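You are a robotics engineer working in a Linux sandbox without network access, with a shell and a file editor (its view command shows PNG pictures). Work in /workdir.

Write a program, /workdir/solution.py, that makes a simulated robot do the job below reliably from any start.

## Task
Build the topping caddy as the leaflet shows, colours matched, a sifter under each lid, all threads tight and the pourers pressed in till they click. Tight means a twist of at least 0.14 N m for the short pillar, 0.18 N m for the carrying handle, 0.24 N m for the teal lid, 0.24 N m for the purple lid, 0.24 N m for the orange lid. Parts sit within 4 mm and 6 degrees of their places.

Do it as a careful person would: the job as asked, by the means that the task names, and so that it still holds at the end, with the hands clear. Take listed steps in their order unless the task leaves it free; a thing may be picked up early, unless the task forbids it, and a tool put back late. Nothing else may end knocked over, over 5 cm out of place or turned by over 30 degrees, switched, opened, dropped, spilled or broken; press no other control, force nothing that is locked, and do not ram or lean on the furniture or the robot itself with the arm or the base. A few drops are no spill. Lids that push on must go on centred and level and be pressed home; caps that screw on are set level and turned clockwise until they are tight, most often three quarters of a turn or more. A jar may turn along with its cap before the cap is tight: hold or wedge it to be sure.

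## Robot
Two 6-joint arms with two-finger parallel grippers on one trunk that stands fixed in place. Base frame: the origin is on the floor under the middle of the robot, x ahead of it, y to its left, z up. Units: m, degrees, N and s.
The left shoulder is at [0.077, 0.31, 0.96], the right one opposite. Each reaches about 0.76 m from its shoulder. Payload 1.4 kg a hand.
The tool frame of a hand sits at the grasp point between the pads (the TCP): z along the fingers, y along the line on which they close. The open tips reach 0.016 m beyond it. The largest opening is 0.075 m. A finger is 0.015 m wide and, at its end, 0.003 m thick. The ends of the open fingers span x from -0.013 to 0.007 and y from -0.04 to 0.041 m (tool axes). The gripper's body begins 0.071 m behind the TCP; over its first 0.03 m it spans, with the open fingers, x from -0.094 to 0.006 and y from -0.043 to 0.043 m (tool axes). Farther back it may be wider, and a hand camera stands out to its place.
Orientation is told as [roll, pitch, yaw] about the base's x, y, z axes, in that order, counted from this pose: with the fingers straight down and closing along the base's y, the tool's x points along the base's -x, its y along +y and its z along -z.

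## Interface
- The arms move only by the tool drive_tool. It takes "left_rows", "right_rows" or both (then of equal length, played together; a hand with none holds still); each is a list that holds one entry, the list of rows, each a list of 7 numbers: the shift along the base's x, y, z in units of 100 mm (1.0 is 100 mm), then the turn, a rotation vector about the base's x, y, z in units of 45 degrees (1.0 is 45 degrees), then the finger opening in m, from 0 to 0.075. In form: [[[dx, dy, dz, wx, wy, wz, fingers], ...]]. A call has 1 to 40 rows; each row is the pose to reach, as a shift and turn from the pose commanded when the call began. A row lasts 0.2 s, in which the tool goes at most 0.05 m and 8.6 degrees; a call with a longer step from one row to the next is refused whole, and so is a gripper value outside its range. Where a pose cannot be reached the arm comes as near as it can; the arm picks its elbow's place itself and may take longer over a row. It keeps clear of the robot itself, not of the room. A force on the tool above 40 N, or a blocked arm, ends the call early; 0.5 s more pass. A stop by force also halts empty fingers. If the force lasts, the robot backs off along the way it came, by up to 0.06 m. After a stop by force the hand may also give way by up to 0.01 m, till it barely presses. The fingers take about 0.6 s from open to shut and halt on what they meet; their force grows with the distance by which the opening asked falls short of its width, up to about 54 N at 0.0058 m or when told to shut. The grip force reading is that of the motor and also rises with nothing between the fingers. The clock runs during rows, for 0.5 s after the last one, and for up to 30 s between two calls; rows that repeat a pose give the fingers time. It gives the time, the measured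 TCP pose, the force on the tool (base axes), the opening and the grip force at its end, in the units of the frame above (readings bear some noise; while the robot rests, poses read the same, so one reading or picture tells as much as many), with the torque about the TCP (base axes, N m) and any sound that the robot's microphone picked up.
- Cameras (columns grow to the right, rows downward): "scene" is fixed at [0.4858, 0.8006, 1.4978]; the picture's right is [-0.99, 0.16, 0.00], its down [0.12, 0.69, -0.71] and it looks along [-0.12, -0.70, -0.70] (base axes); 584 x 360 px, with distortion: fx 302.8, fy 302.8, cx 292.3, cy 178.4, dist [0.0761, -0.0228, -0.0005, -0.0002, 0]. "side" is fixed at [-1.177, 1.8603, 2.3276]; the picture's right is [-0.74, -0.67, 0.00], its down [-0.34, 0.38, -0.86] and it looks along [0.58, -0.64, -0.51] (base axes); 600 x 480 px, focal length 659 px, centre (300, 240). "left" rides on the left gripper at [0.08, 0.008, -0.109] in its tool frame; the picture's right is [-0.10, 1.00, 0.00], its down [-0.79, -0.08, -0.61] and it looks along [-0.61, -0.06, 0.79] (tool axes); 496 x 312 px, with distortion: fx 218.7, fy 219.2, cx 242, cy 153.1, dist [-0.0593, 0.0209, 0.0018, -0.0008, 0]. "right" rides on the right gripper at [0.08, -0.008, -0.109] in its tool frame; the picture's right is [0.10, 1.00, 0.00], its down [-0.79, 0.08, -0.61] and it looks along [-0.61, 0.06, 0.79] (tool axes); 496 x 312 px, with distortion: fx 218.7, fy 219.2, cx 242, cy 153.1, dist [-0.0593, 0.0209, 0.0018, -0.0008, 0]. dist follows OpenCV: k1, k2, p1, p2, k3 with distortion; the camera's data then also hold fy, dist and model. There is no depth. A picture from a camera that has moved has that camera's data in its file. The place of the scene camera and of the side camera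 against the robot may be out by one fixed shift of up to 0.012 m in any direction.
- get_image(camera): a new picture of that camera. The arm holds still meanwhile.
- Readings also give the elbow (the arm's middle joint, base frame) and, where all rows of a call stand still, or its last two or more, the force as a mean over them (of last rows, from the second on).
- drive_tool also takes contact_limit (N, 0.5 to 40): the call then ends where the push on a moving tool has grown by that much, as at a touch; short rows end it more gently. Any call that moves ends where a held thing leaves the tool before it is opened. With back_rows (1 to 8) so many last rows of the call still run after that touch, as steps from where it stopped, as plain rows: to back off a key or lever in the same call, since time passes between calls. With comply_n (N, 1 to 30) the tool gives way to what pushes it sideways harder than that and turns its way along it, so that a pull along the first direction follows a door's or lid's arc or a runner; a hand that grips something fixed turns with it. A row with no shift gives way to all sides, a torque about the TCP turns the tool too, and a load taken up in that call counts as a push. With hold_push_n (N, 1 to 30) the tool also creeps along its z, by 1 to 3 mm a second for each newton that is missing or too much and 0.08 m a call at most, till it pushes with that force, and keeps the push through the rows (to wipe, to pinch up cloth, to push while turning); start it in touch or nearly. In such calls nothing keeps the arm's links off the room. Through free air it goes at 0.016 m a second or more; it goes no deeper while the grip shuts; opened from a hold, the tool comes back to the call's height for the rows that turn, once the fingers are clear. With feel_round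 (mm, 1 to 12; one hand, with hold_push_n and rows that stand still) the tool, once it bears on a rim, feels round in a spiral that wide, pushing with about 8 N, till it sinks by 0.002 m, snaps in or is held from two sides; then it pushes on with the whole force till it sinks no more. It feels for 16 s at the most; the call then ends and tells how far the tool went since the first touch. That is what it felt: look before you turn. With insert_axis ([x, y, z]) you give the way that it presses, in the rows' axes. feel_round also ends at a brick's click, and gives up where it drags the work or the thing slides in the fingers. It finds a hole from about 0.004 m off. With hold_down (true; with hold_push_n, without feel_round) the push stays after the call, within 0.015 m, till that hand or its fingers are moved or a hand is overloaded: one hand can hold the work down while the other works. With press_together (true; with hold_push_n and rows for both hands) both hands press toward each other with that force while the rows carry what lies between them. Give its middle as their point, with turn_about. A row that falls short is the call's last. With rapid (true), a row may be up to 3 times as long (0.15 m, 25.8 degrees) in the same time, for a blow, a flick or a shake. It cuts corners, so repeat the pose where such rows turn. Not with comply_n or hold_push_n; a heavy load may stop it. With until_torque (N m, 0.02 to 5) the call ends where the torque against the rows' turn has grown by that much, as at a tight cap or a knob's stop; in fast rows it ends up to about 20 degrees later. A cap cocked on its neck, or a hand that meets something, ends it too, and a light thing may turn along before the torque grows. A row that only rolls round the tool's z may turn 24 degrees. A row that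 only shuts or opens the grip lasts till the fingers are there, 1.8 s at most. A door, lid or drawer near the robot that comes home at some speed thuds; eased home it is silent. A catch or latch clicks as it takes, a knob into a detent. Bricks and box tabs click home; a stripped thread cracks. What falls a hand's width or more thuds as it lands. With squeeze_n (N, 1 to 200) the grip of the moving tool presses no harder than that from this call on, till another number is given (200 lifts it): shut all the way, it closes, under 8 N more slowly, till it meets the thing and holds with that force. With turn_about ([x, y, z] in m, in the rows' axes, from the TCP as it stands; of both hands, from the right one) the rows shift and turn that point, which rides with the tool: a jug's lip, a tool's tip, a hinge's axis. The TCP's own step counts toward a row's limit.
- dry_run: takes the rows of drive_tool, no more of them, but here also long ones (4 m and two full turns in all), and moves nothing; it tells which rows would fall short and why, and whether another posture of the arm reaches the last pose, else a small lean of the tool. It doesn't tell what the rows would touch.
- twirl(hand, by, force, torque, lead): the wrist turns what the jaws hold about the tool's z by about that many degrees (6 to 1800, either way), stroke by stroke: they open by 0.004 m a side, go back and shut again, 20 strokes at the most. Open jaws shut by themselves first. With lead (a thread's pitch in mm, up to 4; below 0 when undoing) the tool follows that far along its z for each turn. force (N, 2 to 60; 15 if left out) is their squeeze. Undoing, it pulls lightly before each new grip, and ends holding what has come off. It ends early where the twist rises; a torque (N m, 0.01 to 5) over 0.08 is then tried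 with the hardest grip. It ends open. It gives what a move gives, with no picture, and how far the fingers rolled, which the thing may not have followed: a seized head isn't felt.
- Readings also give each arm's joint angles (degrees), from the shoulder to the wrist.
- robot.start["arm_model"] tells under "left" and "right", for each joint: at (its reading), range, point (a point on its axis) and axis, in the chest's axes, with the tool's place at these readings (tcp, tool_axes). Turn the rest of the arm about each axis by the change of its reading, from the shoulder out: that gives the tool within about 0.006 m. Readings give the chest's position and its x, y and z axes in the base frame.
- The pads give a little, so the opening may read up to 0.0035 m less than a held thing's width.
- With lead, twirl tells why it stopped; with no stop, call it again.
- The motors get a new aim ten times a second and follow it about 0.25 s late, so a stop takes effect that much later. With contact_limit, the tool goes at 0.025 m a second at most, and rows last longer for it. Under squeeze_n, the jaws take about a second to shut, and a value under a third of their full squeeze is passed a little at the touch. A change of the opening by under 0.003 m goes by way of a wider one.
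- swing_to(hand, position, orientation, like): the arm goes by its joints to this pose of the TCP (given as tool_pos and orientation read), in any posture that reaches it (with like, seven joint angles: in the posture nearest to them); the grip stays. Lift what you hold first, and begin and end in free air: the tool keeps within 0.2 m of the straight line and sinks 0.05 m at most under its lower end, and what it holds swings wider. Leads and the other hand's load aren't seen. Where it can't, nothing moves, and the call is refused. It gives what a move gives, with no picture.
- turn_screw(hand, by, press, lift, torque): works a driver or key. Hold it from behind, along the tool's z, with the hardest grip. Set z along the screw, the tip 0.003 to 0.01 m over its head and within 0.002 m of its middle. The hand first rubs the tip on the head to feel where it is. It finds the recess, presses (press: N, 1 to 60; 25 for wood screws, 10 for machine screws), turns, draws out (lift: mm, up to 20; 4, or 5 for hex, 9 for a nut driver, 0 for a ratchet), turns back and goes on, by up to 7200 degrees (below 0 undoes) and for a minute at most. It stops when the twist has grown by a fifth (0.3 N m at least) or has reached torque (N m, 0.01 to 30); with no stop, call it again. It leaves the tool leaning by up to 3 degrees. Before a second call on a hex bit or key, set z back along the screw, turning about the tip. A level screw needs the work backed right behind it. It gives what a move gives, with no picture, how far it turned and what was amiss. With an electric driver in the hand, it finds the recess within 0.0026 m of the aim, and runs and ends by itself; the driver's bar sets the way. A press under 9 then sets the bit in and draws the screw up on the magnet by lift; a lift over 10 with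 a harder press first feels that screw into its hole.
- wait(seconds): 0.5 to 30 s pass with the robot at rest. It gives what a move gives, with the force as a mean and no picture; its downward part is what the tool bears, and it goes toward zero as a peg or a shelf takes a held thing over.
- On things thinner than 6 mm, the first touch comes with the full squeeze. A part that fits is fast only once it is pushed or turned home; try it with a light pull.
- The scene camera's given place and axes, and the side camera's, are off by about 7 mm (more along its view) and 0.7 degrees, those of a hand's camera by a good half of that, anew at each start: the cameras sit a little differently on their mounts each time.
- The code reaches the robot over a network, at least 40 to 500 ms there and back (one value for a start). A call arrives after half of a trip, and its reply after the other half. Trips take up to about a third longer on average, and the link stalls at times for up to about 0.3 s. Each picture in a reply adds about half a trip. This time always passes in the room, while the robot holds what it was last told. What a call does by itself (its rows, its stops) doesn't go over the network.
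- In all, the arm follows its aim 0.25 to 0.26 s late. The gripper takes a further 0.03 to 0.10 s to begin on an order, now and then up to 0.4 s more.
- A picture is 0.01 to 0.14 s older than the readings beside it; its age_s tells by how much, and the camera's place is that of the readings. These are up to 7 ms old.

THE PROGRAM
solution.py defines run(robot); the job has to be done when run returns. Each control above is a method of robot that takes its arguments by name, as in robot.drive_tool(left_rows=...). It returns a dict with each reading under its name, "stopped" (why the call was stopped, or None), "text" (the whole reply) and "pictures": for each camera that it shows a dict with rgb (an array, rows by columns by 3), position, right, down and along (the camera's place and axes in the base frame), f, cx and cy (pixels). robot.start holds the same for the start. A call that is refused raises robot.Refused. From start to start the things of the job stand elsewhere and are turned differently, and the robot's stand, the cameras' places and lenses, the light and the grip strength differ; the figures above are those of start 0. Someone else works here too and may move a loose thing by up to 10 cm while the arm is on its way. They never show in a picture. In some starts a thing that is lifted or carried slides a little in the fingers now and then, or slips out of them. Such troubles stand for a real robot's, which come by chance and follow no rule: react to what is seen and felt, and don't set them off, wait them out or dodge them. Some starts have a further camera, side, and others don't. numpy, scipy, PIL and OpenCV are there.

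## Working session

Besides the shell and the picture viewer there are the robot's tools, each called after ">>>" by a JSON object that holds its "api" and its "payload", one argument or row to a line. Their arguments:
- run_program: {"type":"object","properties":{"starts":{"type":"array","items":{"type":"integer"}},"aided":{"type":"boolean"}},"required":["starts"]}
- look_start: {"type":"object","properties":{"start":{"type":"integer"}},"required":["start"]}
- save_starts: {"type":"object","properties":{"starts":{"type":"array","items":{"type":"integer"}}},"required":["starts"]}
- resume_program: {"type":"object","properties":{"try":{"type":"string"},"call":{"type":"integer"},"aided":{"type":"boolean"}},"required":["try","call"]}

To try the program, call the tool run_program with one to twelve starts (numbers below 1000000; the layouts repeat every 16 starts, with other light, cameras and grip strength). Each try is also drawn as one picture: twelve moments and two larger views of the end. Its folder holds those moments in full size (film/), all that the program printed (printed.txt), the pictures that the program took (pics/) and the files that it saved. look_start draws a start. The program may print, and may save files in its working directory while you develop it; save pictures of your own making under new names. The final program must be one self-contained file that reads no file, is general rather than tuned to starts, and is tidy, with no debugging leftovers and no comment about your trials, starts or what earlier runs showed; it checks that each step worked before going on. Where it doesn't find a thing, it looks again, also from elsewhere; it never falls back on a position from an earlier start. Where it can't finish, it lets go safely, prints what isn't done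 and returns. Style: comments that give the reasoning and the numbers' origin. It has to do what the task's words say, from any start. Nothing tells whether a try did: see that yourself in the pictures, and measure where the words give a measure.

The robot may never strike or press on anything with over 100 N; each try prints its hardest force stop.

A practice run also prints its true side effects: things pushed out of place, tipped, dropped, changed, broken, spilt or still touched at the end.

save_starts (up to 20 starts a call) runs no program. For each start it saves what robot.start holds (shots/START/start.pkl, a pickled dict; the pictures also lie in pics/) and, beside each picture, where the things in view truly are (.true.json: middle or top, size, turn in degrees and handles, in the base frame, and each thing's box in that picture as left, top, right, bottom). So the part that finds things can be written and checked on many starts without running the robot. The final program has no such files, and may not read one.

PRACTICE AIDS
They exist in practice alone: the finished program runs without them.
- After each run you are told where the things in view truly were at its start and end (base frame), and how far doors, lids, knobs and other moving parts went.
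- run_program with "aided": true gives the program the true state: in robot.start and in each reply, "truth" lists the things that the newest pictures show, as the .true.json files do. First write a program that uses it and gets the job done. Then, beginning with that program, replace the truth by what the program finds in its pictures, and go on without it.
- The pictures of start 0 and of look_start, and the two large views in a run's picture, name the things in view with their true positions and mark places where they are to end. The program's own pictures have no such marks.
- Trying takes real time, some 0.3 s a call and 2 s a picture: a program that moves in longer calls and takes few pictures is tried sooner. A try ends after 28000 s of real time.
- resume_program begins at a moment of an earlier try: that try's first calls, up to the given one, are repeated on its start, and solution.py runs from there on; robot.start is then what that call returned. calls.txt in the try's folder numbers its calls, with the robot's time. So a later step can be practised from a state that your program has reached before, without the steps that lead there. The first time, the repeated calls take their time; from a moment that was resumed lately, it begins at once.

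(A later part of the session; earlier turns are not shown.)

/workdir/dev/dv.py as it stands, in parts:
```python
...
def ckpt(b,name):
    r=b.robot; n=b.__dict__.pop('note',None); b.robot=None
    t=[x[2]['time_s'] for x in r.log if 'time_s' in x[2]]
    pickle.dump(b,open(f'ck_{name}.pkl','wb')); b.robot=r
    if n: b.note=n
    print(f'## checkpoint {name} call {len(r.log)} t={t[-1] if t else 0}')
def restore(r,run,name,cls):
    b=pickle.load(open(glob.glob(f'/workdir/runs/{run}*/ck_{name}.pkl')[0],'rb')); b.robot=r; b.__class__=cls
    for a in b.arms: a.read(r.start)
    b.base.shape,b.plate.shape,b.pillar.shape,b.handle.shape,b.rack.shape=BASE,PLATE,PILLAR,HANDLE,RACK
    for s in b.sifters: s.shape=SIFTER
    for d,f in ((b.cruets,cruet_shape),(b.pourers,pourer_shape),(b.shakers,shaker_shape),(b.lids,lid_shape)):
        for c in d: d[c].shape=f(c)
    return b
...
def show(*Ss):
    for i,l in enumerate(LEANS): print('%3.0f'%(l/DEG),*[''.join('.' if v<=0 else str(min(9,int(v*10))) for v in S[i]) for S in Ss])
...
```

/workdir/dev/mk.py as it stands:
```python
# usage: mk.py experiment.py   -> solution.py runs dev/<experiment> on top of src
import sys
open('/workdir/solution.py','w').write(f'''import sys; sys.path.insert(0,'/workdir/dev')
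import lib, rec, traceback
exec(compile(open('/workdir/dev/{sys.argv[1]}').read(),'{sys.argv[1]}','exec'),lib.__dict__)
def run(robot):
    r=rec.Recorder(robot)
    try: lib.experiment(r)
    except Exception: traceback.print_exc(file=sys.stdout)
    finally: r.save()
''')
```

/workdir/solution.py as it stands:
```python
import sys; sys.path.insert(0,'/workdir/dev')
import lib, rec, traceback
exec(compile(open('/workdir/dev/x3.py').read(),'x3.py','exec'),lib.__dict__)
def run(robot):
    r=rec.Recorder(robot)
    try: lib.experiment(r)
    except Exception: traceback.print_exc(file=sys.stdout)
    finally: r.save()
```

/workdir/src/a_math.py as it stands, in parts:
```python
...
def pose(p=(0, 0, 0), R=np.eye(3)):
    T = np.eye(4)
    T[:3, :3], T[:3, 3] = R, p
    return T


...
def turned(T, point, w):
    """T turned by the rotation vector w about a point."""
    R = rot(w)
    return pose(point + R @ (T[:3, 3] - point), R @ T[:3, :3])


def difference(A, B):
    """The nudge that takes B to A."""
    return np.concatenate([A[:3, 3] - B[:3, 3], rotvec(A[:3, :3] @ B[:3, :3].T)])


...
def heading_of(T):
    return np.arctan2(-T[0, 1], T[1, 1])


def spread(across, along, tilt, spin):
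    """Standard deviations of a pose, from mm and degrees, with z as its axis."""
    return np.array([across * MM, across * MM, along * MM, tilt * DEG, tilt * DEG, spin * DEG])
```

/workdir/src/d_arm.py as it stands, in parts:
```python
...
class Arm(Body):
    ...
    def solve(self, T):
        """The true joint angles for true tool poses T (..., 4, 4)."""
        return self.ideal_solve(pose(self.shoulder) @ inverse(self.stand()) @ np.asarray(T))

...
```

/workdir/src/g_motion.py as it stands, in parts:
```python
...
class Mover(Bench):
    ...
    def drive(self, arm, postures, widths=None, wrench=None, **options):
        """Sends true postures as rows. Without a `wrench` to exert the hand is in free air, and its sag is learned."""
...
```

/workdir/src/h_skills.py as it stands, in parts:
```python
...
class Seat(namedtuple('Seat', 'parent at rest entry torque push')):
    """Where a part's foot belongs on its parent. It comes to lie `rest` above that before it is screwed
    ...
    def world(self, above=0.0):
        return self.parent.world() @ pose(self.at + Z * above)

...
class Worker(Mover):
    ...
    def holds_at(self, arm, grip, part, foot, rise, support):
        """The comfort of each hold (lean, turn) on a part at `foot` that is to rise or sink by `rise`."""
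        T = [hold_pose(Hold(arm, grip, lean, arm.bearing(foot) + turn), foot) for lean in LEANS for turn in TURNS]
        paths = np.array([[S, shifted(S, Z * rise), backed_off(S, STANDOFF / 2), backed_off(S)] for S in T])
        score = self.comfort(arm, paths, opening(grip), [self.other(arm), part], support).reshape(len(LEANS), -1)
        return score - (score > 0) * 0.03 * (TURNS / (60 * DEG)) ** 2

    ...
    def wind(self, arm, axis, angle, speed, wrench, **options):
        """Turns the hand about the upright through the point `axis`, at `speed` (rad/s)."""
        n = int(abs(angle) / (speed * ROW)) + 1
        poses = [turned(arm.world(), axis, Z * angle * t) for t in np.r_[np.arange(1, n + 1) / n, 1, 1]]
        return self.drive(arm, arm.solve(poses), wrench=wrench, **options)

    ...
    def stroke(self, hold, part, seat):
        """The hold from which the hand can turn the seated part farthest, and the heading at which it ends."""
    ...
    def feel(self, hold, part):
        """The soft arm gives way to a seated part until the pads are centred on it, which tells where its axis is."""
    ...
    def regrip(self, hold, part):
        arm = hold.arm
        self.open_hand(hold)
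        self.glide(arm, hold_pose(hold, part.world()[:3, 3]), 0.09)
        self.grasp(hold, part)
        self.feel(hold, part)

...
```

>>> {"api": "resume_program", "payload": {
  "try": "021_start0",
  "call": 350,
  "aided": true
}}

```text
start 0: the program ran to its end; ended at 1031 s after 106 calls; force stops 0; side effects: cd lid1 is still touched; picture: runs/022_start0/film.png
truly, at the start (base frame, m): caddy base middle [0.478, 0.062, 0.757], turned -89.0 degrees; guard plate middle [0.588, 0.402, 0.751], turned -92.0 degrees; green cruet middle [0.737, -0.113, 0.807], turned -141.0 degrees; red cruet middle [0.732, -0.255, 0.807], turned -139.0 degrees; yellow cruet middle [0.621, -0.153, 0.807], turned -144.0 degrees; teal shaker middle [0.45, 0.37, 0.784], turned -65.0 degrees; sifter insert middle [0.342, 0.268, 0.749], turned -85.0 degrees; purple shaker middle [0.449, 0.497, 0.784], turned -83.0 degrees; sifter insert middle [0.349, 0.351, 0.749], turned -70.0 degrees; orange shaker middle [0.423, 0.251, 0.784], turned -62.0 degrees; sifter insert middle [0.371, 0.483, 0.749], turned -46.0 degrees; short pillar middle [0.449, -0.102, 0.768], turned -113.0 degrees; carrying handle middle [0.535, -0.32, 0.813], turned -90.0 degrees; green pourer middle [0.535, -0.26, 0.776], turned -90.0 degrees; red pourer middle [0.535, -0.14, 0.776], turned -90.0 degrees; yellow pourer middle [0.535, -0.2, 0.776], turned -90.0 degrees
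truly, at the end (base frame, m): caddy base middle [0.486, 0.058, 0.757], turned -85.0 degrees; guard plate middle [0.486, 0.058, 0.801], turned -86.0 degrees; green cruet middle [0.737, -0.113, 0.807], turned -141.0 degrees; red cruet middle [0.732, -0.255, 0.807], turned -139.0 degrees; yellow cruet middle [0.621, -0.153, 0.807], turned -144.0 degrees; teal shaker middle [0.45, 0.37, 0.784], turned -65.0 degrees; sifter insert middle [0.434, 0.055, 0.841], turned -91.0 degrees; purple shaker middle [0.433, 0.055, 0.796], turned -116.0 degrees; sifter insert middle [0.349, 0.351, 0.749], turned -70.0 degrees; orange shaker middle [0.423, 0.251, 0.784], turned -62.0 degrees; sifter insert middle [0.371, 0.483, 0.749], turned -46.0 degrees; carrying handle middle [0.486, 0.058, 0.879], turned 20.0 degrees; green pourer middle [0.535, -0.26, 0.776], turned -90.0 degrees; red pourer middle [0.535, -0.14, 0.776], turned -90.0 degrees; yellow pourer middle [0.535, -0.2, 0.776], turned -90.0 degrees; teal lid middle [0.349, -0.194, 0.751], turned -118.0 degrees
 -0.1 -0.4 -0.1]
left True [-0.1  2.1 -0.2] [435  53 841] -38.0 0 [435  53 796] -61.0 0 [486  58 757] -85.0 0
## checkpoint sifter call 55 t=948.6
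plan purple lid 0.67 right h 14 lean 45 head -37 -> 35
    see r purple lid 84/85 s 1.0 [-0.1  0.3  0.1  0.   0.4  0.5]
    see r purple lid 33/59 s 5.3 [ 7.3 -5.  -3.9  1.1  1.6  2.2]
  force [-0.2 -0.8 -0.3] sag [ 0.05  0.02 -0.37  0.42  0.57  0.17]
    see r purple lid 50/62 s 1.3 [ 2.1  1.8 -0.9 -0.5  0.6 -3.6]
    doubt 1.14 at -140
    see l purple lid 16/21 s 1.3 [ 2.5 -1.7 -1.   0.2  0.3 -1.7]
    doubt 0.68 at -141
    see l purple lid 17/22 s 1.1 [ 0.2  0.1  0.3  0.1  0.3 -1.3]
    doubt 0.51 at -149
    see l purple lid 18/32 s 1.2 [ 1.7 -3.3 -0.3  0.3 -0.2 -0.6]
    see l purple lid 17/32 s 2.5 [ 1.3 -2.1  0.9  0.5 -1.1 -0.1]
    see l purple lid 17/24 s 1.6 [ 1.8 -5.  -1.8  0.   0.  -0.1]
    lowered [ 6.  -1.  19.3] ? [437  56 797] -65.0 2
    see r purple lid 36/62 s 1.8 [ 0.6  0.1  1.  -0.3 -1.   1.2]
    doubt 0.98 at -142
    see l purple lid 21/25 s 1.9 [ 0.7 -2.7  0.1  0.8 -0.5 -0.6]
    doubt 0.47 at 48
    see l purple lid 20/25 s 1.5 [ 0.4 -2.1 -0.1  0.6 -0.5 -0.3]
    doubt 0.40 at 63
    see l purple lid 25/28 s 2.3 [ 0.3 -0.3  0.6  0.8 -1.1 -0.8]
    see l purple lid 22/24 s 1.7 [ 0.6 -2.4 -0.1  0.4 -0.9 -0.4]
    lowered [ 4.5 -1.8 11.8] ? [436  56 797] -65.0 2
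    see r purple lid 27/62 s 1.7 [ 0.  -0.1  0.6 -0.5 -1.  -1.8]
    doubt 1.07 at -143
    see l purple lid 24/26 s 1.3 [ 0.8 -1.3 -0.1  1.  -0.1  0.8]
    doubt 0.64 at 94
    see l purple lid 14/19 s 0.6 [ 1.5  0.1 -0.4 -0.3 -0.1 -0.2]
    doubt 0.53 at 96
    see l purple lid 20/21 s 0.5 [-0.5  0.2  0.3 -0.1 -0.2 -0.1]
    see l purple lid 19/21 s 0.5 [-1.1  0.2  0.4 -0.1 -0.3 -0.1]
    see l purple lid 20/21 s 0.6 [-2.1  0.   0.7 -0.3  0.  -0.1]
    lowered [1.1 1.4 3.7] ? [436  55 796] -66.0 0
## checkpoint lid call 100 t=1021.0
  wind z 112.5 h 25.8 F [0.4, -0.5, 2.8] [0.03, -0.02, 0.06] w 0.0509 53.6 ? [434  56 796] -74.0 1 
  wind z 112.7 h 15.8 F [-1.1, -1.6, 0.9] [0.05, -0.06, 0.03] w 0.0509 53.8 ? [434  55 796] -79.0 1 
  wind z 112.5 h 6.1 F [-1.9, -1.4, 1.0] [0.02, -0.05, 0.02] w 0.0509 53.7 ? [433  55 796] -87.0 1 
  wind z 112.6 h -3.8 F [-1.1, -2.0, 1.3] [0.02, -0.04, 0.03] w 0.0509 53.4 ? [433  56 796] -96.0 1 
  wind z 112.7 h -13.7 F [-1.8, -1.8, 2.1] [0.0, -0.01, 0.05] w 0.0509 53.8 ? [433  56 796] -106.0 1 
  wind z 112.5 h -23.4 F [-2.3, -5.6, 1.7] [0.14, 0.02, 0.0] w 0.0509 53.8 ? [433  55 796] -116.0 1
```

```bash
cd /workdir; head -42 runs/022_start0/printed.txt | cut -c1-150; ls runs/022_start0/pics | tr '\n' ' '; cat > dev/w1.py <<'E'
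import cv2,sys,glob,numpy as np
run=glob.glob(f'/workdir/runs/{sys.argv[1]}*')[0]; fs=sorted(glob.glob(run+'/pics/*.png'),key=lambda f:int(f.split('/')[-1].split('_')[0]))
ims=[]
for i in sys.argv[2:]:
    f=fs[int(i)]; im=cv2.rotate(cv2.imread(f),cv2.ROTATE_180); cv2.putText(im,i+' '+f.split('/')[-1],(4,14),0,.45,(0,0,255)); ims.append(im)
n=3 if len(ims)>4 else 2
while len(ims)%n: ims.append(ims[0]*0)
m=np.vstack([np.hstack(ims[i:i+n]) for i in range(0,len(ims),n)])
if n==2: m=cv2.resize(m,None,fx=1.5,fy=1.5,interpolation=cv2.INTER_CUBIC)
cv2.imwrite('/workdir/v/a.png',m)
E
rm -f v/*.png; python3 dev/w1.py 022 -19 -18 -17 -16 -14 -13 -7 -3 -1
```

```text
  turn z 62.5 h -85.1 F [-1.4, 0.7, 0.1] [-0.09, -0.04, -0.16] w 0.01 53.7 [486  58 801] -86.0 0 [486  58 757] -85.0 0 [486  58 879] 20.0 0 ? 
rel 179.62840978928438
## checkpoint straight call 7 t=848.0
plan purple shaker 0.86 left h 68 lean 60 head -49 -> -26
    see l purple shaker 53/78 s 0.9 [-0.9  0.6  0.6 -0.1  0.1 -0. ]
    see l purple shaker 65/108 s 1.5 [-0.8  0.2  0.8 -0.2  0.   0.8]
  force [-0.3  0.6 -1.9] sag [ 0.1  -0.39 -0.34  0.58  0.09 -0.1 ]
    see l purple shaker 73/108 s 1.5 [-0.4  0.2 -0.6  1.   2.   0.5]
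    doubt 0.94 at 152
    see r purple shaker 53/56 s 2.8 [-0.9 -2.   0.5 -0.6 -1.5  1.8]
    doubt 0.35 at 154
    see r purple shaker 54/57 s 2.3 [-1.2 -1.6  1.1 -0.4 -0.8  1. ]
    see r purple shaker 15/19 s 1.5 [ 1.1  2.6 -1.9 -0.1 -0.2 -0. ]
    lowered [2.3 1.5 0.1] [435  53 796] -61.0 1 [486  58 757] -85.0 0
    see l purple shaker 37/56 s 3.0 [ 2.2 -2.2 -0.1  0.9  1.8 -1.1]
left True [2.5 2.7 1.2] [436  53 796] -61.0 0 [486  58 757] -85.0 0 [486  58 757] -85.0 0
## checkpoint shaker call 29 t=898.5
plan sifter 1 0.98 left h 18 lean 38 head -44 -> 4
    see l sifter 1 24/24 s 0.5 [ 0.7 -0.8 -0.7  0.2  0.1 -0.1]
    see l sifter 1 24/24 s 0.8 [ 0.4 -0.5 -0.6 -0.5  0.1 -0.2]
  force [ 0.5  0.3 -1. ] sag [ 0.25 -0.36 -0.4   0.82  0.11 -0.2 ]
    see l sifter 1 24/24 s 0.9 [ 0.9 -0.2 -0.5 -0.5 -0.3  0.1]
    doubt 1.26 at 177
    see r sifter 1 9/11 s 0.5 [ 0.4 -0.9  0.2  0.1  0.2 -0. ]
    doubt 1.16 at 180
    see r sifter 1 11/14 s 0.8 [ 0.4 -3.   1.2 -0.   0.3 -0. ]
    doubt 1.13 at -179
    see r sifter 1 11/12 s 0.8 [ 0.7 -0.1 -0.4  0.2 -0.2 -0. ]
    see r sifter 1 10/11 s 0.6 [ 0.6 -1.   0.4 -0.   0.1  0. ]
    lowered [ 0.7 -0.5  1.2] [439  52 843] -37.0 2 [436  52 797] -61.0 2
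    see l sifter 1 24/24 s 0.7 [-1.9 -0.   1.3 -0.1 -0.4 -0.1]
left True [-0.1  2.1 -0.2] [435  53 841] -38.0 0 [435  53 796] -61.0 0 [486  58 757] -85.0 0
## checkpoint sifter call 55 t=948.6
plan purple lid 0.67 right h 14 lean 45 head -37 -> 35
    see r purple lid 84/85 s 1.0 [-0.1  0.3  0.1  0.   0.4  0.5]
    see r purple lid 33/59 s 5.3 [ 7.3 -5.  -3.9  1.1  1.6  2.2]
  force [-0.2 -0.8 -0.3] sag [ 0.05  0.02 -0.37  0.42  0.57  0.17]
    see r purple lid 50/62 s 1.3 [ 2.1  1.8 -0.9 -0.5  0.6 -3.6]
    doubt 1.14 at -140
    see l purple lid 16/21 s 1.3 [ 2.5 -1.7 -1.   0.2  0.3 -1.7]
    doubt 0.68 at -141
    see l purple lid 17/22 s 1.1 [ 0.2  0.1  0.3  0.1  0.3 -1.3]
417_left.json 417_left.png 421_left.json 421_left.png 426_left.json 426_left.png 429_left.json 429_left.png 431_right.json 431_right.png 433_right.json 433_right.png 435_right.json 435_right.png 441_left.json 441_left.png 444_left.json 444_left.png 449_left.json 449_left.png 452_left.json 452_left.png 454_right.json 454_right.png 456_right.json 456_right.png 458_right.json 458_right.png 460_right.json 460_right.png 462_right.json 462_right.png 468_left.json 468_left.png 471_right.json 471_right.png 476_right.json 476_right.png 479_right.json 479_right.png 481_left.json 481_left.png 483_left.json 483_left.png 485_left.json 485_left.png 487_left.json 487_left.png 489_left.json 489_left.png 491_right.json 491_right.png 493_left.json 493_left.png 496_left.json 496_left.png 498_left.json 498_left.png 502_left.json 502_left.png 504_right.json 504_right.png 506_left.json 506_left.png 508_left.json 508_left.png 510_left.json 510_left.png 512_left.json 512_left.png 514_left.json 514_left.png 
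```

View /workdir/v/a.png

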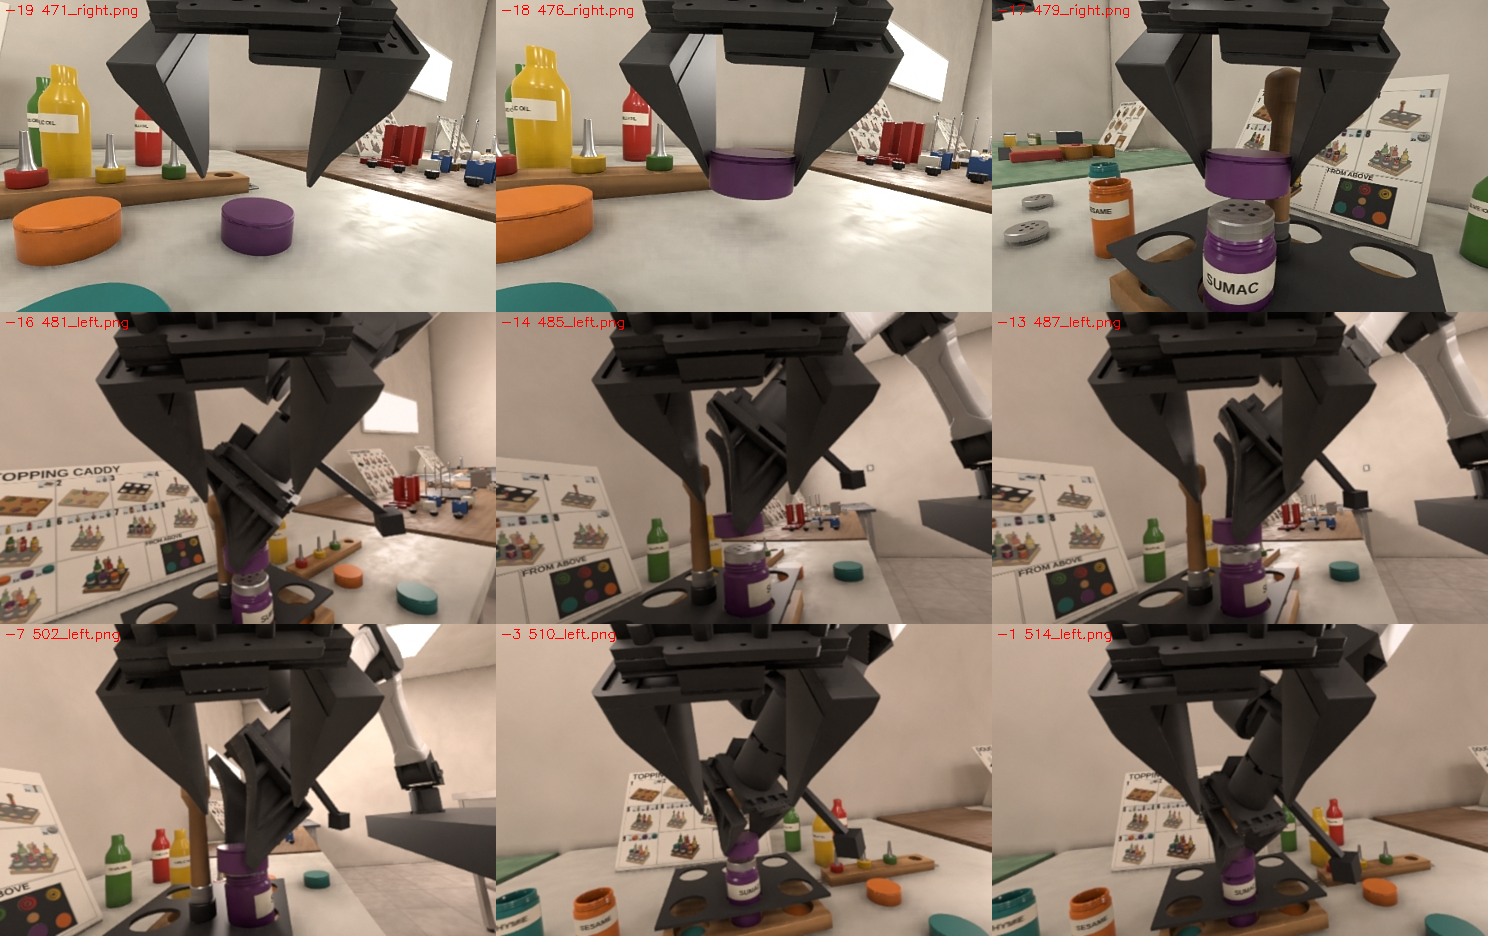

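```bash
cd /workdir/dev; cat > x3.py <<'E'
def experiment(r):
    b=restore(r,'022_start0','lid',Worker); arm=b.right; sh=b.shakers['purple']; part=b.lids['purple']
    ax=part.world()[:3,3]; T0=arm.world(); a=0
    for f in (5,5,10,10,15,15,20,20):
        b.drive(arm,arm.solve([turned(T0,ax,-Z*a*DEG)]*3),wrench=np.r_[0,0,-f,0,0,0]); st(b,arm,'push %d'%f,sh)
        b.drive(arm,arm.solve([turned(T0,ax,-Z*(a+k)*DEG) for k in (3,6,9,9,9)]),wrench=np.r_[0,0,-f,0,0,0]); a+=9; st(b,arm,'wind',sh,b.base); print('     ',(difference(arm.world(),turned(T0,ax,-Z*a*DEG))/U).round(1))
E
python3 mk.py x3.py
```

```text
(no output)
```

>>> {"api": "resume_program", "payload": {
  "try": "022_start0",
  "call": 450,
  "aided": true
}}

```text
start 0: the program ran to its end; ended at 1048 s after 16 calls; force stops 0; side effects: cd lid1 is still touched; picture: runs/023_start0/film.png
truly, at the start (base frame, m): caddy base middle [0.478, 0.062, 0.757], turned -89.0 degrees; guard plate middle [0.588, 0.402, 0.751], turned -92.0 degrees; green cruet middle [0.737, -0.113, 0.807], turned -141.0 degrees; red cruet middle [0.732, -0.255, 0.807], turned -139.0 degrees; yellow cruet middle [0.621, -0.153, 0.807], turned -144.0 degrees; teal shaker middle [0.45, 0.37, 0.784], turned -65.0 degrees; sifter insert middle [0.342, 0.268, 0.749], turned -85.0 degrees; purple shaker middle [0.449, 0.497, 0.784], turned -83.0 degrees; sifter insert middle [0.349, 0.351, 0.749], turned -70.0 degrees; orange shaker middle [0.423, 0.251, 0.784], turned -62.0 degrees; sifter insert middle [0.371, 0.483, 0.749], turned -46.0 degrees; short pillar middle [0.449, -0.102, 0.768], turned -113.0 degrees; carrying handle middle [0.535, -0.32, 0.813], turned -90.0 degrees; green pourer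 middle [0.535, -0.26, 0.776], turned -90.0 degrees; red pourer middle [0.535, -0.14, 0.776], turned -90.0 degrees; yellow pourer middle [0.535, -0.2, 0.776], turned -90.0 degrees
truly, at the end (base frame, m): caddy base middle [0.486, 0.058, 0.757], turned -85.0 degrees; guard plate middle [0.486, 0.058, 0.801], turned -86.0 degrees; green cruet middle [0.737, -0.113, 0.807], turned -141.0 degrees; red cruet middle [0.732, -0.255, 0.807], turned -139.0 degrees; yellow cruet middle [0.621, -0.153, 0.807], turned -144.0 degrees; teal shaker middle [0.45, 0.37, 0.784], turned -65.0 degrees; sifter insert middle [0.434, 0.055, 0.841], turned -58.0 degrees; purple shaker middle [0.434, 0.054, 0.796], turned -83.0 degrees; sifter insert middle [0.349, 0.351, 0.749], turned -70.0 degrees; orange shaker middle [0.423, 0.251, 0.784], turned -62.0 degrees; sifter insert middle [0.371, 0.483, 0.749], turned -46.0 degrees; short pillar middle [0.486, 0.058, 0.793], turned -83.0 degrees; carrying handle middle [0.486, 0.058, 0.879], turned 20.0 degrees; green pourer middle [0.535, -0.26, 0.776], turned -90.0 degrees; red pourer middle [0.535, -0.14, 0.776], turned -90.0 degrees; yellow pourer middle [0.535, -0.2, 0.776], turned -90.0 degrees
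  push 5 z 113.3 h 35.6 F [-1.0, 0.0, 3.1] [0.07, 0.04, 0.01] w 0.051 53.2 [436  54 796] -73.0 0 
  wind z 113.7 h 27.0 F [-0.9, -1.2, 3.7] [0.09, 0.02, 0.03] w 0.051 52.6 [435  53 796] -79.0 1 [486  58 757] -85.0 0 
      [-2.9 -3.3 -6.3 -1.2  0.9  0.3]
  push 5 z 113.5 h 26.9 F [-0.7, -0.3, 2.4] [0.03, 0.07, 0.04] w 0.051 53.2 [434  53 796] -79.0 0 
  wind z 113.6 h 17.8 F [0.1, -1.8, 3.9] [0.06, 0.04, 0.05] w 0.051 53.1 [434  53 796] -81.0 0 [486  58 757] -85.0 0 
      [-3.5 -3.3 -6.4 -1.   1.1  0.1]
  push 10 z 112.7 h 17.8 F [0.1, -0.9, 8.5] [0.09, 0.11, 0.03] w 0.051 53.2 [434  53 796] -81.0 0 
  wind z 113.2 h 9.1 F [2.6, 2.0, 9.1] [0.1, 0.15, 0.06] w 0.051 53.4 [434  53 796] -81.0 1 [486  58 757] -85.0 0 
      [-4.5 -2.9 -6.9 -1.2  1.   0.4]
  push 10 z 113.1 h 8.8 F [-1.1, -1.7, 6.8] [0.18, 0.05, 0.05] w 0.051 53.1 [434  53 796] -81.0 1 
  wind z 113.0 h 0.0 F [-1.4, -0.7, 8.8] [0.14, 0.1, 0.02] w 0.051 53.1 [434  53 796] -82.0 1 [486  58 757] -85.0 0 
      [-4.  -3.6 -7.  -0.9  1.1  0.3]
  push 15 z 112.4 h -0.1 F [-0.4, -1.2, 13.3] [0.2, 0.11, 0.0] w 0.051 52.9 [434  53 796] -82.0 1 
  wind z 112.4 h -8.9 F [-0.3, -0.2, 13.7] [0.19, 0.09, 0.01] w 0.051 53.4 [434  53 796] -82.0 1 [486  58 757] -85.0 0 
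      [-4.9 -3.6 -7.6 -1.2  1.   0.4]
  push 15 z 112.1 h -9.3 F [-0.2, -0.3, 13.5] [0.19, 0.05, -0.03] w 0.051 53.0 [434  53 796] -82.0 1 
  wind z 112.1 h -18.1 F [-1.3, -2.2, 12.4] [0.17, 0.11, 0.0] w 0.051 54.0 [434  53 796] -82.0 1 [486  58 757] -85.0 0 
      [-5.  -3.  -7.9 -0.8  1.1  0.2]
  push 20 z 111.5 h -18.4 F [-0.3, -1.3, 16.0] [0.22, 0.03, 0.02] w 0.051 54.0 [434  53 796] -82.0 1 
  wind z 111.2 h -27.5 F [-0.5, -2.5, 18.8] [0.31, 0.0, 0.02] w 0.051 53.0 [434  54 796] -83.0 1 [486  58 757] -85.0 0 
      [-4.2 -3.2 -8.8 -1.1  0.6 -0.1]
  push 20 z 110.9 h -27.4 F [-0.1, -0.5, 17.1] [0.2, 0.02, 0.0] w 0.051 53.4 [434  53 796] -82.0 1 
  wind z 110.7 h -36.5 F [-0.2, -0.5, 19.0] [0.27, 0.03, 0.03] w 0.051 53.4 [434  54 796] -83.0 1 [486  58 757] -85.0 0 
      [-3.9 -3.3 -9.3 -0.7  0.6 -0.2]
```

```bash
cd /workdir/dev; cat > x3.py <<'E'
def experiment(r):
    b=restore(r,'022_start0','lid',Worker); arm=b.right; sh=b.shakers['purple']; part=b.lids['purple']
    seat=Seat(sh,Z*77.5*MM,6*MM,20*MM,.24,15); hold=Hold(arm,GRIPS['lid'][0],45*DEG,heading_of(arm.world()))
    part.put(sh,pose(seat.at+Z*5*MM),spread(.3,1,.3,15)); arm.held=None; b.feel(hold,part)
    show(b.holds_at(arm,hold.grip,part,part.world()[:3,3],0,sh))
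    nxt,end=b.stroke(hold,part,seat); print(nxt.lean/DEG,nxt.heading/DEG,end/DEG); tot=0
    for k in range(8):
        b.regrip(nxt,part)
        while heading_of(arm.world())>end+12*DEG:
            rep=b.wind(arm,part.world()[:3,3],-15*DEG,30*DEG,np.r_[0,0,-15,0,0,0]); tot+=15; b.feel(nxt,part); st(b,arm,'%d'%tot,sh)
            if rep['right_ft_torque'][2]>.1: break
        else: continue
        break
    ckpt(b,'snug')
    for f in (15,15,15,20,20,25,25,30,30):
        if heading_of(arm.world())<end+6*DEG: b.regrip(nxt,part)
        rep=b.wind(arm,part.world()[:3,3],-6*DEG,20*DEG,np.r_[0,0,-f,0,0,-max(0,rep['right_ft_torque'][2])]); st(b,arm,'f %d'%f,sh)
E
python3 mk.py x3.py
```

```text
(no output)
```

>>> {"api": "resume_program", "payload": {
  "try": "023_start0",
  "call": 466,
  "aided": true
}}

```text
start 0: the program ran to its end; ended at 1085 s after 16 calls; force stops 1, the hardest at 40 N; side effects: cd guard is still touched; cd lid1 is still touched; picture: runs/024_start0/film.png
truly, at the start (base frame, m): caddy base middle [0.478, 0.062, 0.757], turned -89.0 degrees; guard plate middle [0.588, 0.402, 0.751], turned -92.0 degrees; green cruet middle [0.737, -0.113, 0.807], turned -141.0 degrees; red cruet middle [0.732, -0.255, 0.807], turned -139.0 degrees; yellow cruet middle [0.621, -0.153, 0.807], turned -144.0 degrees; teal shaker middle [0.45, 0.37, 0.784], turned -65.0 degrees; sifter insert middle [0.342, 0.268, 0.749], turned -85.0 degrees; purple shaker middle [0.449, 0.497, 0.784], turned -83.0 degrees; sifter insert middle [0.349, 0.351, 0.749], turned -70.0 degrees; orange shaker middle [0.423, 0.251, 0.784], turned -62.0 degrees; sifter insert middle [0.371, 0.483, 0.749], turned -46.0 degrees; short pillar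 middle [0.449, -0.102, 0.768], turned -113.0 degrees; carrying handle middle [0.535, -0.32, 0.813], turned -90.0 degrees; green pourer middle [0.535, -0.26, 0.776], turned -90.0 degrees; red pourer middle [0.535, -0.14, 0.776], turned -90.0 degrees; yellow pourer middle [0.535, -0.2, 0.776], turned -90.0 degrees
truly, at the end (base frame, m): caddy base middle [0.311, -0.116, 0.756], turned 16.0 degrees; guard plate middle [0.31, -0.116, 0.8], turned 11.0 degrees; green cruet middle [0.737, -0.113, 0.807], turned -141.0 degrees; red cruet middle [0.732, -0.255, 0.807], turned -139.0 degrees; yellow cruet middle [0.621, -0.153, 0.807], turned -144.0 degrees; teal shaker middle [0.45, 0.37, 0.784], turned -65.0 degrees; purple shaker middle [0.327, -0.174, 0.812], turned 13.0 degrees; sifter insert middle [0.349, 0.351, 0.749], turned -70.0 degrees; orange shaker middle [0.423, 0.251, 0.784], turned -62.0 degrees; sifter insert middle [0.371, 0.483, 0.749], turned -46.0 degrees; carrying handle middle [0.309, -0.117, 0.878], turned 121.0 degrees; green pourer middle [0.535, -0.26, 0.776], turned -90.0 degrees; red pourer middle [0.535, -0.14, 0.776], turned -90.0 degrees; yellow pourer middle [0.535, -0.2, 0.776], turned -90.0 degrees; teal lid middle [0.352, -0.224, 0.751], turned -103.0 degrees; purple lid middle [0.342, -0.187, 0.856], turned -46.0 degrees
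  0 .................................
  7 .................................
 15 .................................
 22 .................................
 30 ........0223320..................
 38 .......368888863.................
 45 ......388888888873...............
 52 ......78888888887763.............
 60 ......8888888887777421...........
 68 ......58888888887774210..........
 75 .......8888888877764221..........
 82 .......68888888777200..0.........
52.5 65.5230780216602 -31.97692197833981
  15 z 69.2 h 45.9 F [-2.1, -1.1, 4.6] [0.15, -0.13, -0.34] w 0.0484 53.9 [421  49 799] -44.0 4 ['stops so far: 1, the hardest at 40 N', 'stopped in row 6 (right hand): the force on the tool passed its limit at 40 N (the readings are from after the']
  30 z 74.2 h 45.3 F [0.5, 1.1, -0.2] [0.05, -0.11, -0.03] w 0.0475 54.0 [423  44 805] -37.0 4 ['stops so far: 2, the hardest at 40 N', 'stopped in row 8 (right hand): the arm was blocked (hand on something outside); the commanded pose is now the ']
  45 z 78.5 h 42.0 F [0.8, -1.2, 3.9] [0.52, -1.58, 0.17] w 0.0475 54.4 [414  38 812] -41.0 13 ['stops so far: 2, the hardest at 40 N']
## checkpoint snug call 7 t=1069.1
  f 15 z 84.9 h 45.8 F [3.7, 2.3, -1.3] [-0.03, -1.49, 0.32] w 0.0475 53.8 [416  19 819] -39.0 18 ['stops so far: 2, the hardest at 40 N']
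  f 15 z 91.7 h 48.5 F [5.2, 2.6, -2.7] [0.08, -1.29, 0.24] w 0.0475 54.1 [419  -1 825] -36.0 22 ['stops so far: 2, the hardest at 40 N']
  f 15 z 97.5 h 50.5 F [1.9, 2.3, -2.0] [-0.02, -1.03, 0.16] w 0.0475 53.7 [414 -25 831] -34.0 27 ['stops so far: 2, the hardest at 40 N']
  f 20 z 95.6 h 53.1 F [3.6, 4.3, -1.3] [-0.15, -0.94, 0.2] w 0.0468 53.6 [403 -50 829] -27.0 29 ['stops so far: 2, the hardest at 40 N']
  f 20 z 88.2 h 52.2 F [2.0, 1.9, -3.4] [-0.37, -0.67, 0.14] w 0.0468 54.6 [384 -83 821] -15.0 29 ['stops so far: 2, the hardest at 40 N']
  f 25 z 81.6 h 54.6 F [1.6, 2.7, 0.4] [-0.39, -1.21, 0.14] w 0.0468 54.6 [ 371 -111  815] 0.0 27 ['stops so far: 2, the hardest at 40 N']
  f 25 z 80.4 h 55.1 F [4.6, 2.0, -0.8] [-0.31, -0.71, 0.1] w 0.0467 53.9 [ 364 -135  813] 12.0 25 ['stops so far: 2, the hardest at 40 N']
  f 30 z 79.7 h 54.1 F [4.3, 2.3, 3.4] [-0.24, -0.42, 0.01] w 0.0467 54.2 [ 349 -157  813] 15.0 24 ['stops so far: 2, the hardest at 40 N']
  f 30 z 79.2 h 53.1 F [3.9, 2.2, 1.9] [-0.12, -0.37, 0.02] w 0.0467 54.2 [ 327 -174  812] 13.0 25 ['stops so far: 2, the hardest at 40 N']
```

>>> {"api": "resume_program", "payload": {
  "try": "022_start0",
  "call": 450,
  "aided": true
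}}

```text
start 0: the program ran to its end; ended at 1239 s after 93 calls; force stops 0; side effects: cd lid1 is still touched; picture: runs/025_start0/film.png
truly, at the start (base frame, m): caddy base middle [0.478, 0.062, 0.757], turned -89.0 degrees; guard plate middle [0.588, 0.402, 0.751], turned -92.0 degrees; green cruet middle [0.737, -0.113, 0.807], turned -141.0 degrees; red cruet middle [0.732, -0.255, 0.807], turned -139.0 degrees; yellow cruet middle [0.621, -0.153, 0.807], turned -144.0 degrees; teal shaker middle [0.45, 0.37, 0.784], turned -65.0 degrees; sifter insert middle [0.342, 0.268, 0.749], turned -85.0 degrees; purple shaker middle [0.449, 0.497, 0.784], turned -83.0 degrees; sifter insert middle [0.349, 0.351, 0.749], turned -70.0 degrees; orange shaker middle [0.423, 0.251, 0.784], turned -62.0 degrees; sifter insert middle [0.371, 0.483, 0.749], turned -46.0 degrees; short pillar middle [0.449, -0.102, 0.768], turned -113.0 degrees; carrying handle middle [0.535, -0.32, 0.813], turned -90.0 degrees; green pourer middle [0.535, -0.26, 0.776], turned -90.0 degrees; red pourer middle [0.535, -0.14, 0.776], turned -90.0 degrees; yellow pourer middle [0.535, -0.2, 0.776], turned -90.0 degrees
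truly, at the end (base frame, m): caddy base middle [0.487, 0.059, 0.757], turned -86.0 degrees; guard plate middle [0.487, 0.059, 0.801], turned -87.0 degrees; green cruet middle [0.737, -0.113, 0.807], turned -141.0 degrees; red cruet middle [0.732, -0.255, 0.807], turned -139.0 degrees; yellow cruet middle [0.621, -0.153, 0.807], turned -144.0 degrees; teal shaker middle [0.45, 0.37, 0.784], turned -65.0 degrees; purple shaker middle [0.438, 0.058, 0.798], turned -5.0 degrees; sifter insert middle [0.349, 0.351, 0.749], turned -70.0 degrees; orange shaker middle [0.423, 0.251, 0.784], turned -62.0 degrees; sifter insert middle [0.371, 0.483, 0.749], turned -46.0 degrees; carrying handle middle [0.487, 0.059, 0.879], turned 19.0 degrees; green pourer middle [0.535, -0.26, 0.776], turned -90.0 degrees; red pourer middle [0.535, -0.14, 0.776], turned -90.0 degrees; yellow pourer middle [0.535, -0.2, 0.776], turned -90.0 degrees; teal lid middle [0.349, -0.194, 0.751], turned -118.0 degrees; purple lid middle [0.44, 0.062, 0.843], turned -56.0 degrees
.03] w 0.051 53.1 [436  56 797] 94.0 3 ['stops so far: 23', 'stopped in row 7 (right hand): the arm was blocked; the commanded pose is now the measured one']
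  675 z 113.9 h 22.0 F [0.0, 1.0, 0.3] [0.04, -0.1, 0.01] w 0.051 52.9 [436  55 797] 80.0 4 ['stops so far: 24', 'stopped in row 7 (right hand): the arm was blocked; the commanded pose is now the measured one']
  690 z 110.7 h 7.4 F [-1.6, -1.3, 14.2] [0.1, -0.21, 0.09] w 0.051 53.7 [437  57 797] 65.0 4 ['stops so far: 24']
  705 z 110.4 h -7.3 F [-2.4, -1.7, 15.1] [0.05, -0.2, 0.09] w 0.051 53.6 [437  57 797] 51.0 3 ['stops so far: 24']
  720 z 110.1 h -22.4 F [-2.2, -2.0, 14.0] [-0.04, -0.28, 0.1] w 0.051 53.5 [437  56 797] 36.0 3 ['stops so far: 24']
## checkpoint snug call 80 t=1207.8
  f 15 z 109.5 h -28.5 F [-3.3, -1.4, 14.8] [-0.11, -0.29, 0.04] w 0.051 53.6 [437  56 797] 30.0 2 ['stops so far: 24']
  f 15 z 108.2 h 60.2 F [-2.3, -1.8, 16.1] [0.1, -0.05, 0.06] w 0.0512 54.5 [435  56 796] 24.0 0 ['stops so far: 24']
  f 15 z 112.4 h 55.4 F [1.6, 0.2, 0.2] [0.05, -0.01, -0.02] w 0.0512 53.6 [435  55 796] 20.0 1 ['stops so far: 25', 'stopped in row 4 (right hand): the arm was blocked; the commanded pose is now the measured one']
  f 20 z 112.0 h 50.3 F [0.1, 0.3, 0.9] [0.07, -0.06, -0.01] w 0.0512 54.0 [436  56 796] 15.0 1 ['stops so far: 26', 'stopped in row 7 (right hand): the arm was blocked; the commanded pose is now the measured one']
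  f 20 z 111.9 h 44.8 F [-1.6, -1.8, 1.0] [0.07, 0.03, 0.05] w 0.0512 54.0 [436  56 796] 9.0 1 ['stops so far: 27', 'stopped in row 7 (right hand): the arm was blocked; the commanded pose is now the measured one']
  f 25 z 112.3 h 39.2 F [-0.7, -1.4, 2.3] [0.16, -0.07, 0.01] w 0.0512 54.2 [436  56 796] 4.0 1 ['stops so far: 28', 'stopped in row 8 (right hand): the arm was blocked; the commanded pose is now the measured one']
  f 25 z 112.5 h 34.2 F [-2.4, -3.2, 2.2] [0.12, -0.06, -0.02] w 0.0512 53.2 [437  57 797] 0.0 2 ['stops so far: 29', 'stopped in row 8 (right hand): the arm was blocked; the commanded pose is now the measured one']
  f 30 z 112.5 h 30.4 F [-3.0, -1.9, 1.5] [0.05, -0.06, -0.06] w 0.0511 53.3 [437  57 797] -3.0 4 ['stops so far: 30', 'stopped in row 8 (right hand): the arm was blocked; the commanded pose is now the measured one']
  f 30 z 112.4 h 26.3 F [-2.6, -0.7, 2.1] [0.07, 0.02, -0.08] w 0.0511 52.8 [438  58 798] -6.0 5 ['stops so far: 31', 'stopped in row 7 (right hand): the arm was blocked; the commanded pose is now the measured one']
```

```bash
cd /workdir; sed -n '13,62p' runs/025_start0/printed.txt | sed "s/\['stops so far: [0-9]*'//; s/, 'stopped in row \([0-9]*\) (right hand): the arm was blocked.*/ BLOCKED \1/" | cut -c1-130; rm -rf runs/024_start0/pics
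```

```text
52.5 65.6496761631964 -31.850323836803614
  15 z 104.7 h 50.7 F [0.1, 0.3, -0.5] [0.14, 0.0, 0.01] w 0.0516 45.0 [434  54 796] -74.0 1  BLOCKED 7
  30 z 104.9 h 35.3 F [0.7, 0.4, 0.8] [0.13, -0.07, 0.0] w 0.0516 45.3 [434  53 796] -75.0 1  BLOCKED 7
  45 z 106.3 h 19.4 F [1.7, 1.2, -0.1] [0.09, -0.12, 0.0] w 0.0516 44.9 [434  53 797] -77.0 2  BLOCKED 7
  60 z 102.0 h 4.3 F [-1.8, -1.5, 14.6] [0.27, -0.06, 0.05] w 0.0516 45.1 [433  54 796] -78.0 1 ]
  75 z 102.2 h -11.3 F [-0.5, 0.7, 16.2] [0.34, 0.1, 0.08] w 0.0516 44.9 [433  53 796] -78.0 1 ]
  90 z 101.6 h -26.5 F [-1.0, -1.4, 14.6] [0.13, 0.04, -0.03] w 0.0516 45.1 [433  53 796] -78.0 0 ]
  105 z 108.2 h 51.5 F [0.7, 0.8, 0.0] [0.13, -0.07, -0.03] w 0.0516 53.7 [434  53 796] -79.0 1  BLOCKED 7
  120 z 108.6 h 36.3 F [0.0, -0.1, 1.4] [0.04, 0.01, 0.01] w 0.0517 53.6 [435  55 797] -83.0 2  BLOCKED 7
  135 z 108.7 h 21.1 F [0.2, 0.8, 0.4] [0.0, -0.06, 0.02] w 0.0517 53.0 [436  55 797] -88.0 2  BLOCKED 7
  150 z 105.5 h 6.3 F [-1.9, -2.0, 14.4] [-0.02, -0.29, 0.09] w 0.0517 53.3 [436  56 797] -94.0 2 ]
  165 z 105.5 h -9.0 F [-1.6, -0.5, 15.1] [-0.11, -0.28, 0.05] w 0.0517 53.4 [436  56 796] -94.0 1 ]
  180 z 105.1 h -24.1 F [-0.8, -0.7, 15.2] [-0.26, -0.19, -0.03] w 0.0517 53.4 [436  55 796] -95.0 1 ]
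  195 z 115.3 h 52.1 F [-0.4, 0.4, 0.3] [0.07, 0.02, 0.02] w 0.0511 53.9 [436  56 797] -96.0 2  BLOCKED 7
  210 z 115.8 h 37.7 F [0.5, -0.9, 0.0] [0.09, -0.02, 0.0] w 0.0511 53.9 [436  56 797] -98.0 3  BLOCKED 7
  225 z 116.3 h 23.1 F [-0.6, 0.3, -0.4] [0.04, -0.03, -0.01] w 0.0511 53.7 [437  56 797] -101.0 4  BLOCKED 7
  240 z 113.1 h 8.2 F [-3.5, -1.3, 15.6] [0.1, -0.23, 0.08] w 0.0511 54.4 [437  57 797] -104.0 4 ]
  255 z 113.5 h -7.0 F [-2.4, -0.1, 15.8] [0.02, -0.21, 0.03] w 0.0511 53.9 [437  56 797] -105.0 4 ]
  270 z 113.2 h -22.1 F [-1.7, -1.7, 15.2] [-0.09, -0.14, 0.02] w 0.0511 53.8 [438  55 797] -105.0 3 ]
  285 z 113.8 h 52.0 F [-0.1, -0.3, 0.2] [0.07, 0.03, 0.03] w 0.0513 53.9 [436  56 797] -106.0 1  BLOCKED 7
  300 z 114.1 h 37.0 F [0.2, 0.6, -0.1] [0.05, -0.03, 0.0] w 0.0513 53.9 [437  56 797] -108.0 2  BLOCKED 7
  315 z 114.4 h 22.2 F [-0.9, -0.1, 0.5] [0.07, -0.01, -0.03] w 0.0513 53.6 [436  56 797] -111.0 3  BLOCKED 7
  330 z 111.1 h 7.2 F [-2.5, -1.4, 16.1] [0.1, -0.11, 0.05] w 0.0513 53.5 [436  56 797] -114.0 2 ]
  345 z 110.8 h -8.1 F [-2.3, -1.6, 16.0] [0.1, -0.23, 0.1] w 0.0513 53.5 [436  56 797] -114.0 2 ]
  360 z 110.4 h -23.5 F [-2.7, -2.2, 15.5] [0.0, -0.21, 0.01] w 0.0513 53.4 [436  56 796] -114.0 1 ]
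  375 z 112.5 h 51.4 F [1.0, 1.3, 0.1] [0.1, 0.0, -0.01] w 0.0514 53.4 [436  56 797] -115.0 2  BLOCKED 7
  390 z 112.7 h 36.7 F [-0.6, 0.1, 0.6] [0.1, 0.04, 0.02] w 0.0514 53.8 [436  56 797] -116.0 3  BLOCKED 7
  405 z 113.3 h 21.4 F [-0.3, -0.5, 0.7] [0.03, -0.04, -0.01] w 0.0513 53.8 [436  55 797] -120.0 3  BLOCKED 7
  420 z 109.7 h 6.6 F [-2.6, -2.9, 15.5] [0.03, -0.15, 0.04] w 0.0513 53.6 [435  56 797] -123.0 2 ]
  435 z 109.3 h -8.7 F [-1.9, -0.7, 15.9] [0.02, -0.21, 0.02] w 0.0513 53.9 [435  56 796] -124.0 2 ]
  450 z 108.9 h -23.9 F [-1.8, -1.2, 16.7] [0.01, -0.17, -0.01] w 0.0513 53.9 [435  56 796] -125.0 1 ]
  465 z 112.4 h 51.6 F [1.0, 1.0, 0.1] [0.08, -0.05, 0.01] w 0.0513 54.2 [436  56 797] -125.0 2  BLOCKED 7
  480 z 112.8 h 37.1 F [0.4, -0.1, -0.1] [0.08, -0.01, 0.01] w 0.0513 53.7 [436  55 797] -126.0 3  BLOCKED 7
  495 z 113.2 h 21.8 F [0.4, 1.3, 0.6] [0.11, -0.08, -0.06] w 0.0513 54.2 [437  55 797] -131.0 3  BLOCKED 7
  510 z 109.2 h 6.7 F [-3.2, -2.5, 15.7] [0.06, -0.2, 0.01] w 0.0513 54.0 [437  57 797] -137.0 3 ]
  525 z 109.5 h -8.4 F [-1.7, -2.6, 15.5] [0.04, -0.25, 0.09] w 0.0513 53.7 [437  57 797] -138.0 2 ]
  540 z 109.1 h -23.3 F [-2.9, -1.7, 15.0] [-0.01, -0.26, 0.07] w 0.0513 54.8 [437  56 796] -152.0 2 ]
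  555 z 113.6 h 52.1 F [0.1, -0.1, 0.1] [0.05, 0.0, 0.01] w 0.0514 53.8 [435  55 797] -165.0 1  BLOCKED 7
  570 z 114.0 h 37.8 F [0.5, -0.1, -0.1] [0.03, -0.06, 0.03] w 0.0514 53.9 [436  55 797] -179.0 2  BLOCKED 7
  585 z 115.0 h 23.1 F [1.2, 1.0, 0.6] [0.11, -0.09, -0.03] w 0.0514 54.4 [436  55 797] 166.0 3  BLOCKED 7
  600 z 111.1 h 8.5 F [-2.9, -2.1, 15.7] [0.08, -0.14, 0.08] w 0.0514 53.9 [435  57 797] 152.0 2 ]
  615 z 111.2 h -6.6 F [-1.7, -2.4, 16.0] [0.08, -0.22, 0.1] w 0.0514 53.9 [435  56 796] 137.0 2 ]
  630 z 110.4 h -21.7 F [-2.8, -3.6, 14.1] [-0.01, -0.25, 0.05] w 0.0514 54.1 [436  56 796] 122.0 1 ]
  645 z 112.8 h 51.4 F [0.2, -0.8, 0.5] [0.07, 0.03, 0.02] w 0.051 53.5 [435  55 797] 108.0 2  BLOCKED 7
  660 z 113.5 h 37.1 F [0.3, 0.5, 0.2] [0.04, -0.06, 0.03] w 0.051 53.1 [436  56 797] 94.0 3  BLOCKED 7
  675 z 113.9 h 22.0 F [0.0, 1.0, 0.3] [0.04, -0.1, 0.01] w 0.051 52.9 [436  55 797] 80.0 4  BLOCKED 7
  690 z 110.7 h 7.4 F [-1.6, -1.3, 14.2] [0.1, -0.21, 0.09] w 0.051 53.7 [437  57 797] 65.0 4 ]
  705 z 110.4 h -7.3 F [-2.4, -1.7, 15.1] [0.05, -0.2, 0.09] w 0.051 53.6 [437  57 797] 51.0 3 ]
  720 z 110.1 h -22.4 F [-2.2, -2.0, 14.0] [-0.04, -0.28, 0.1] w 0.051 53.5 [437  56 797] 36.0 3 ]
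## checkpoint snug call 80 t=1207.8
```

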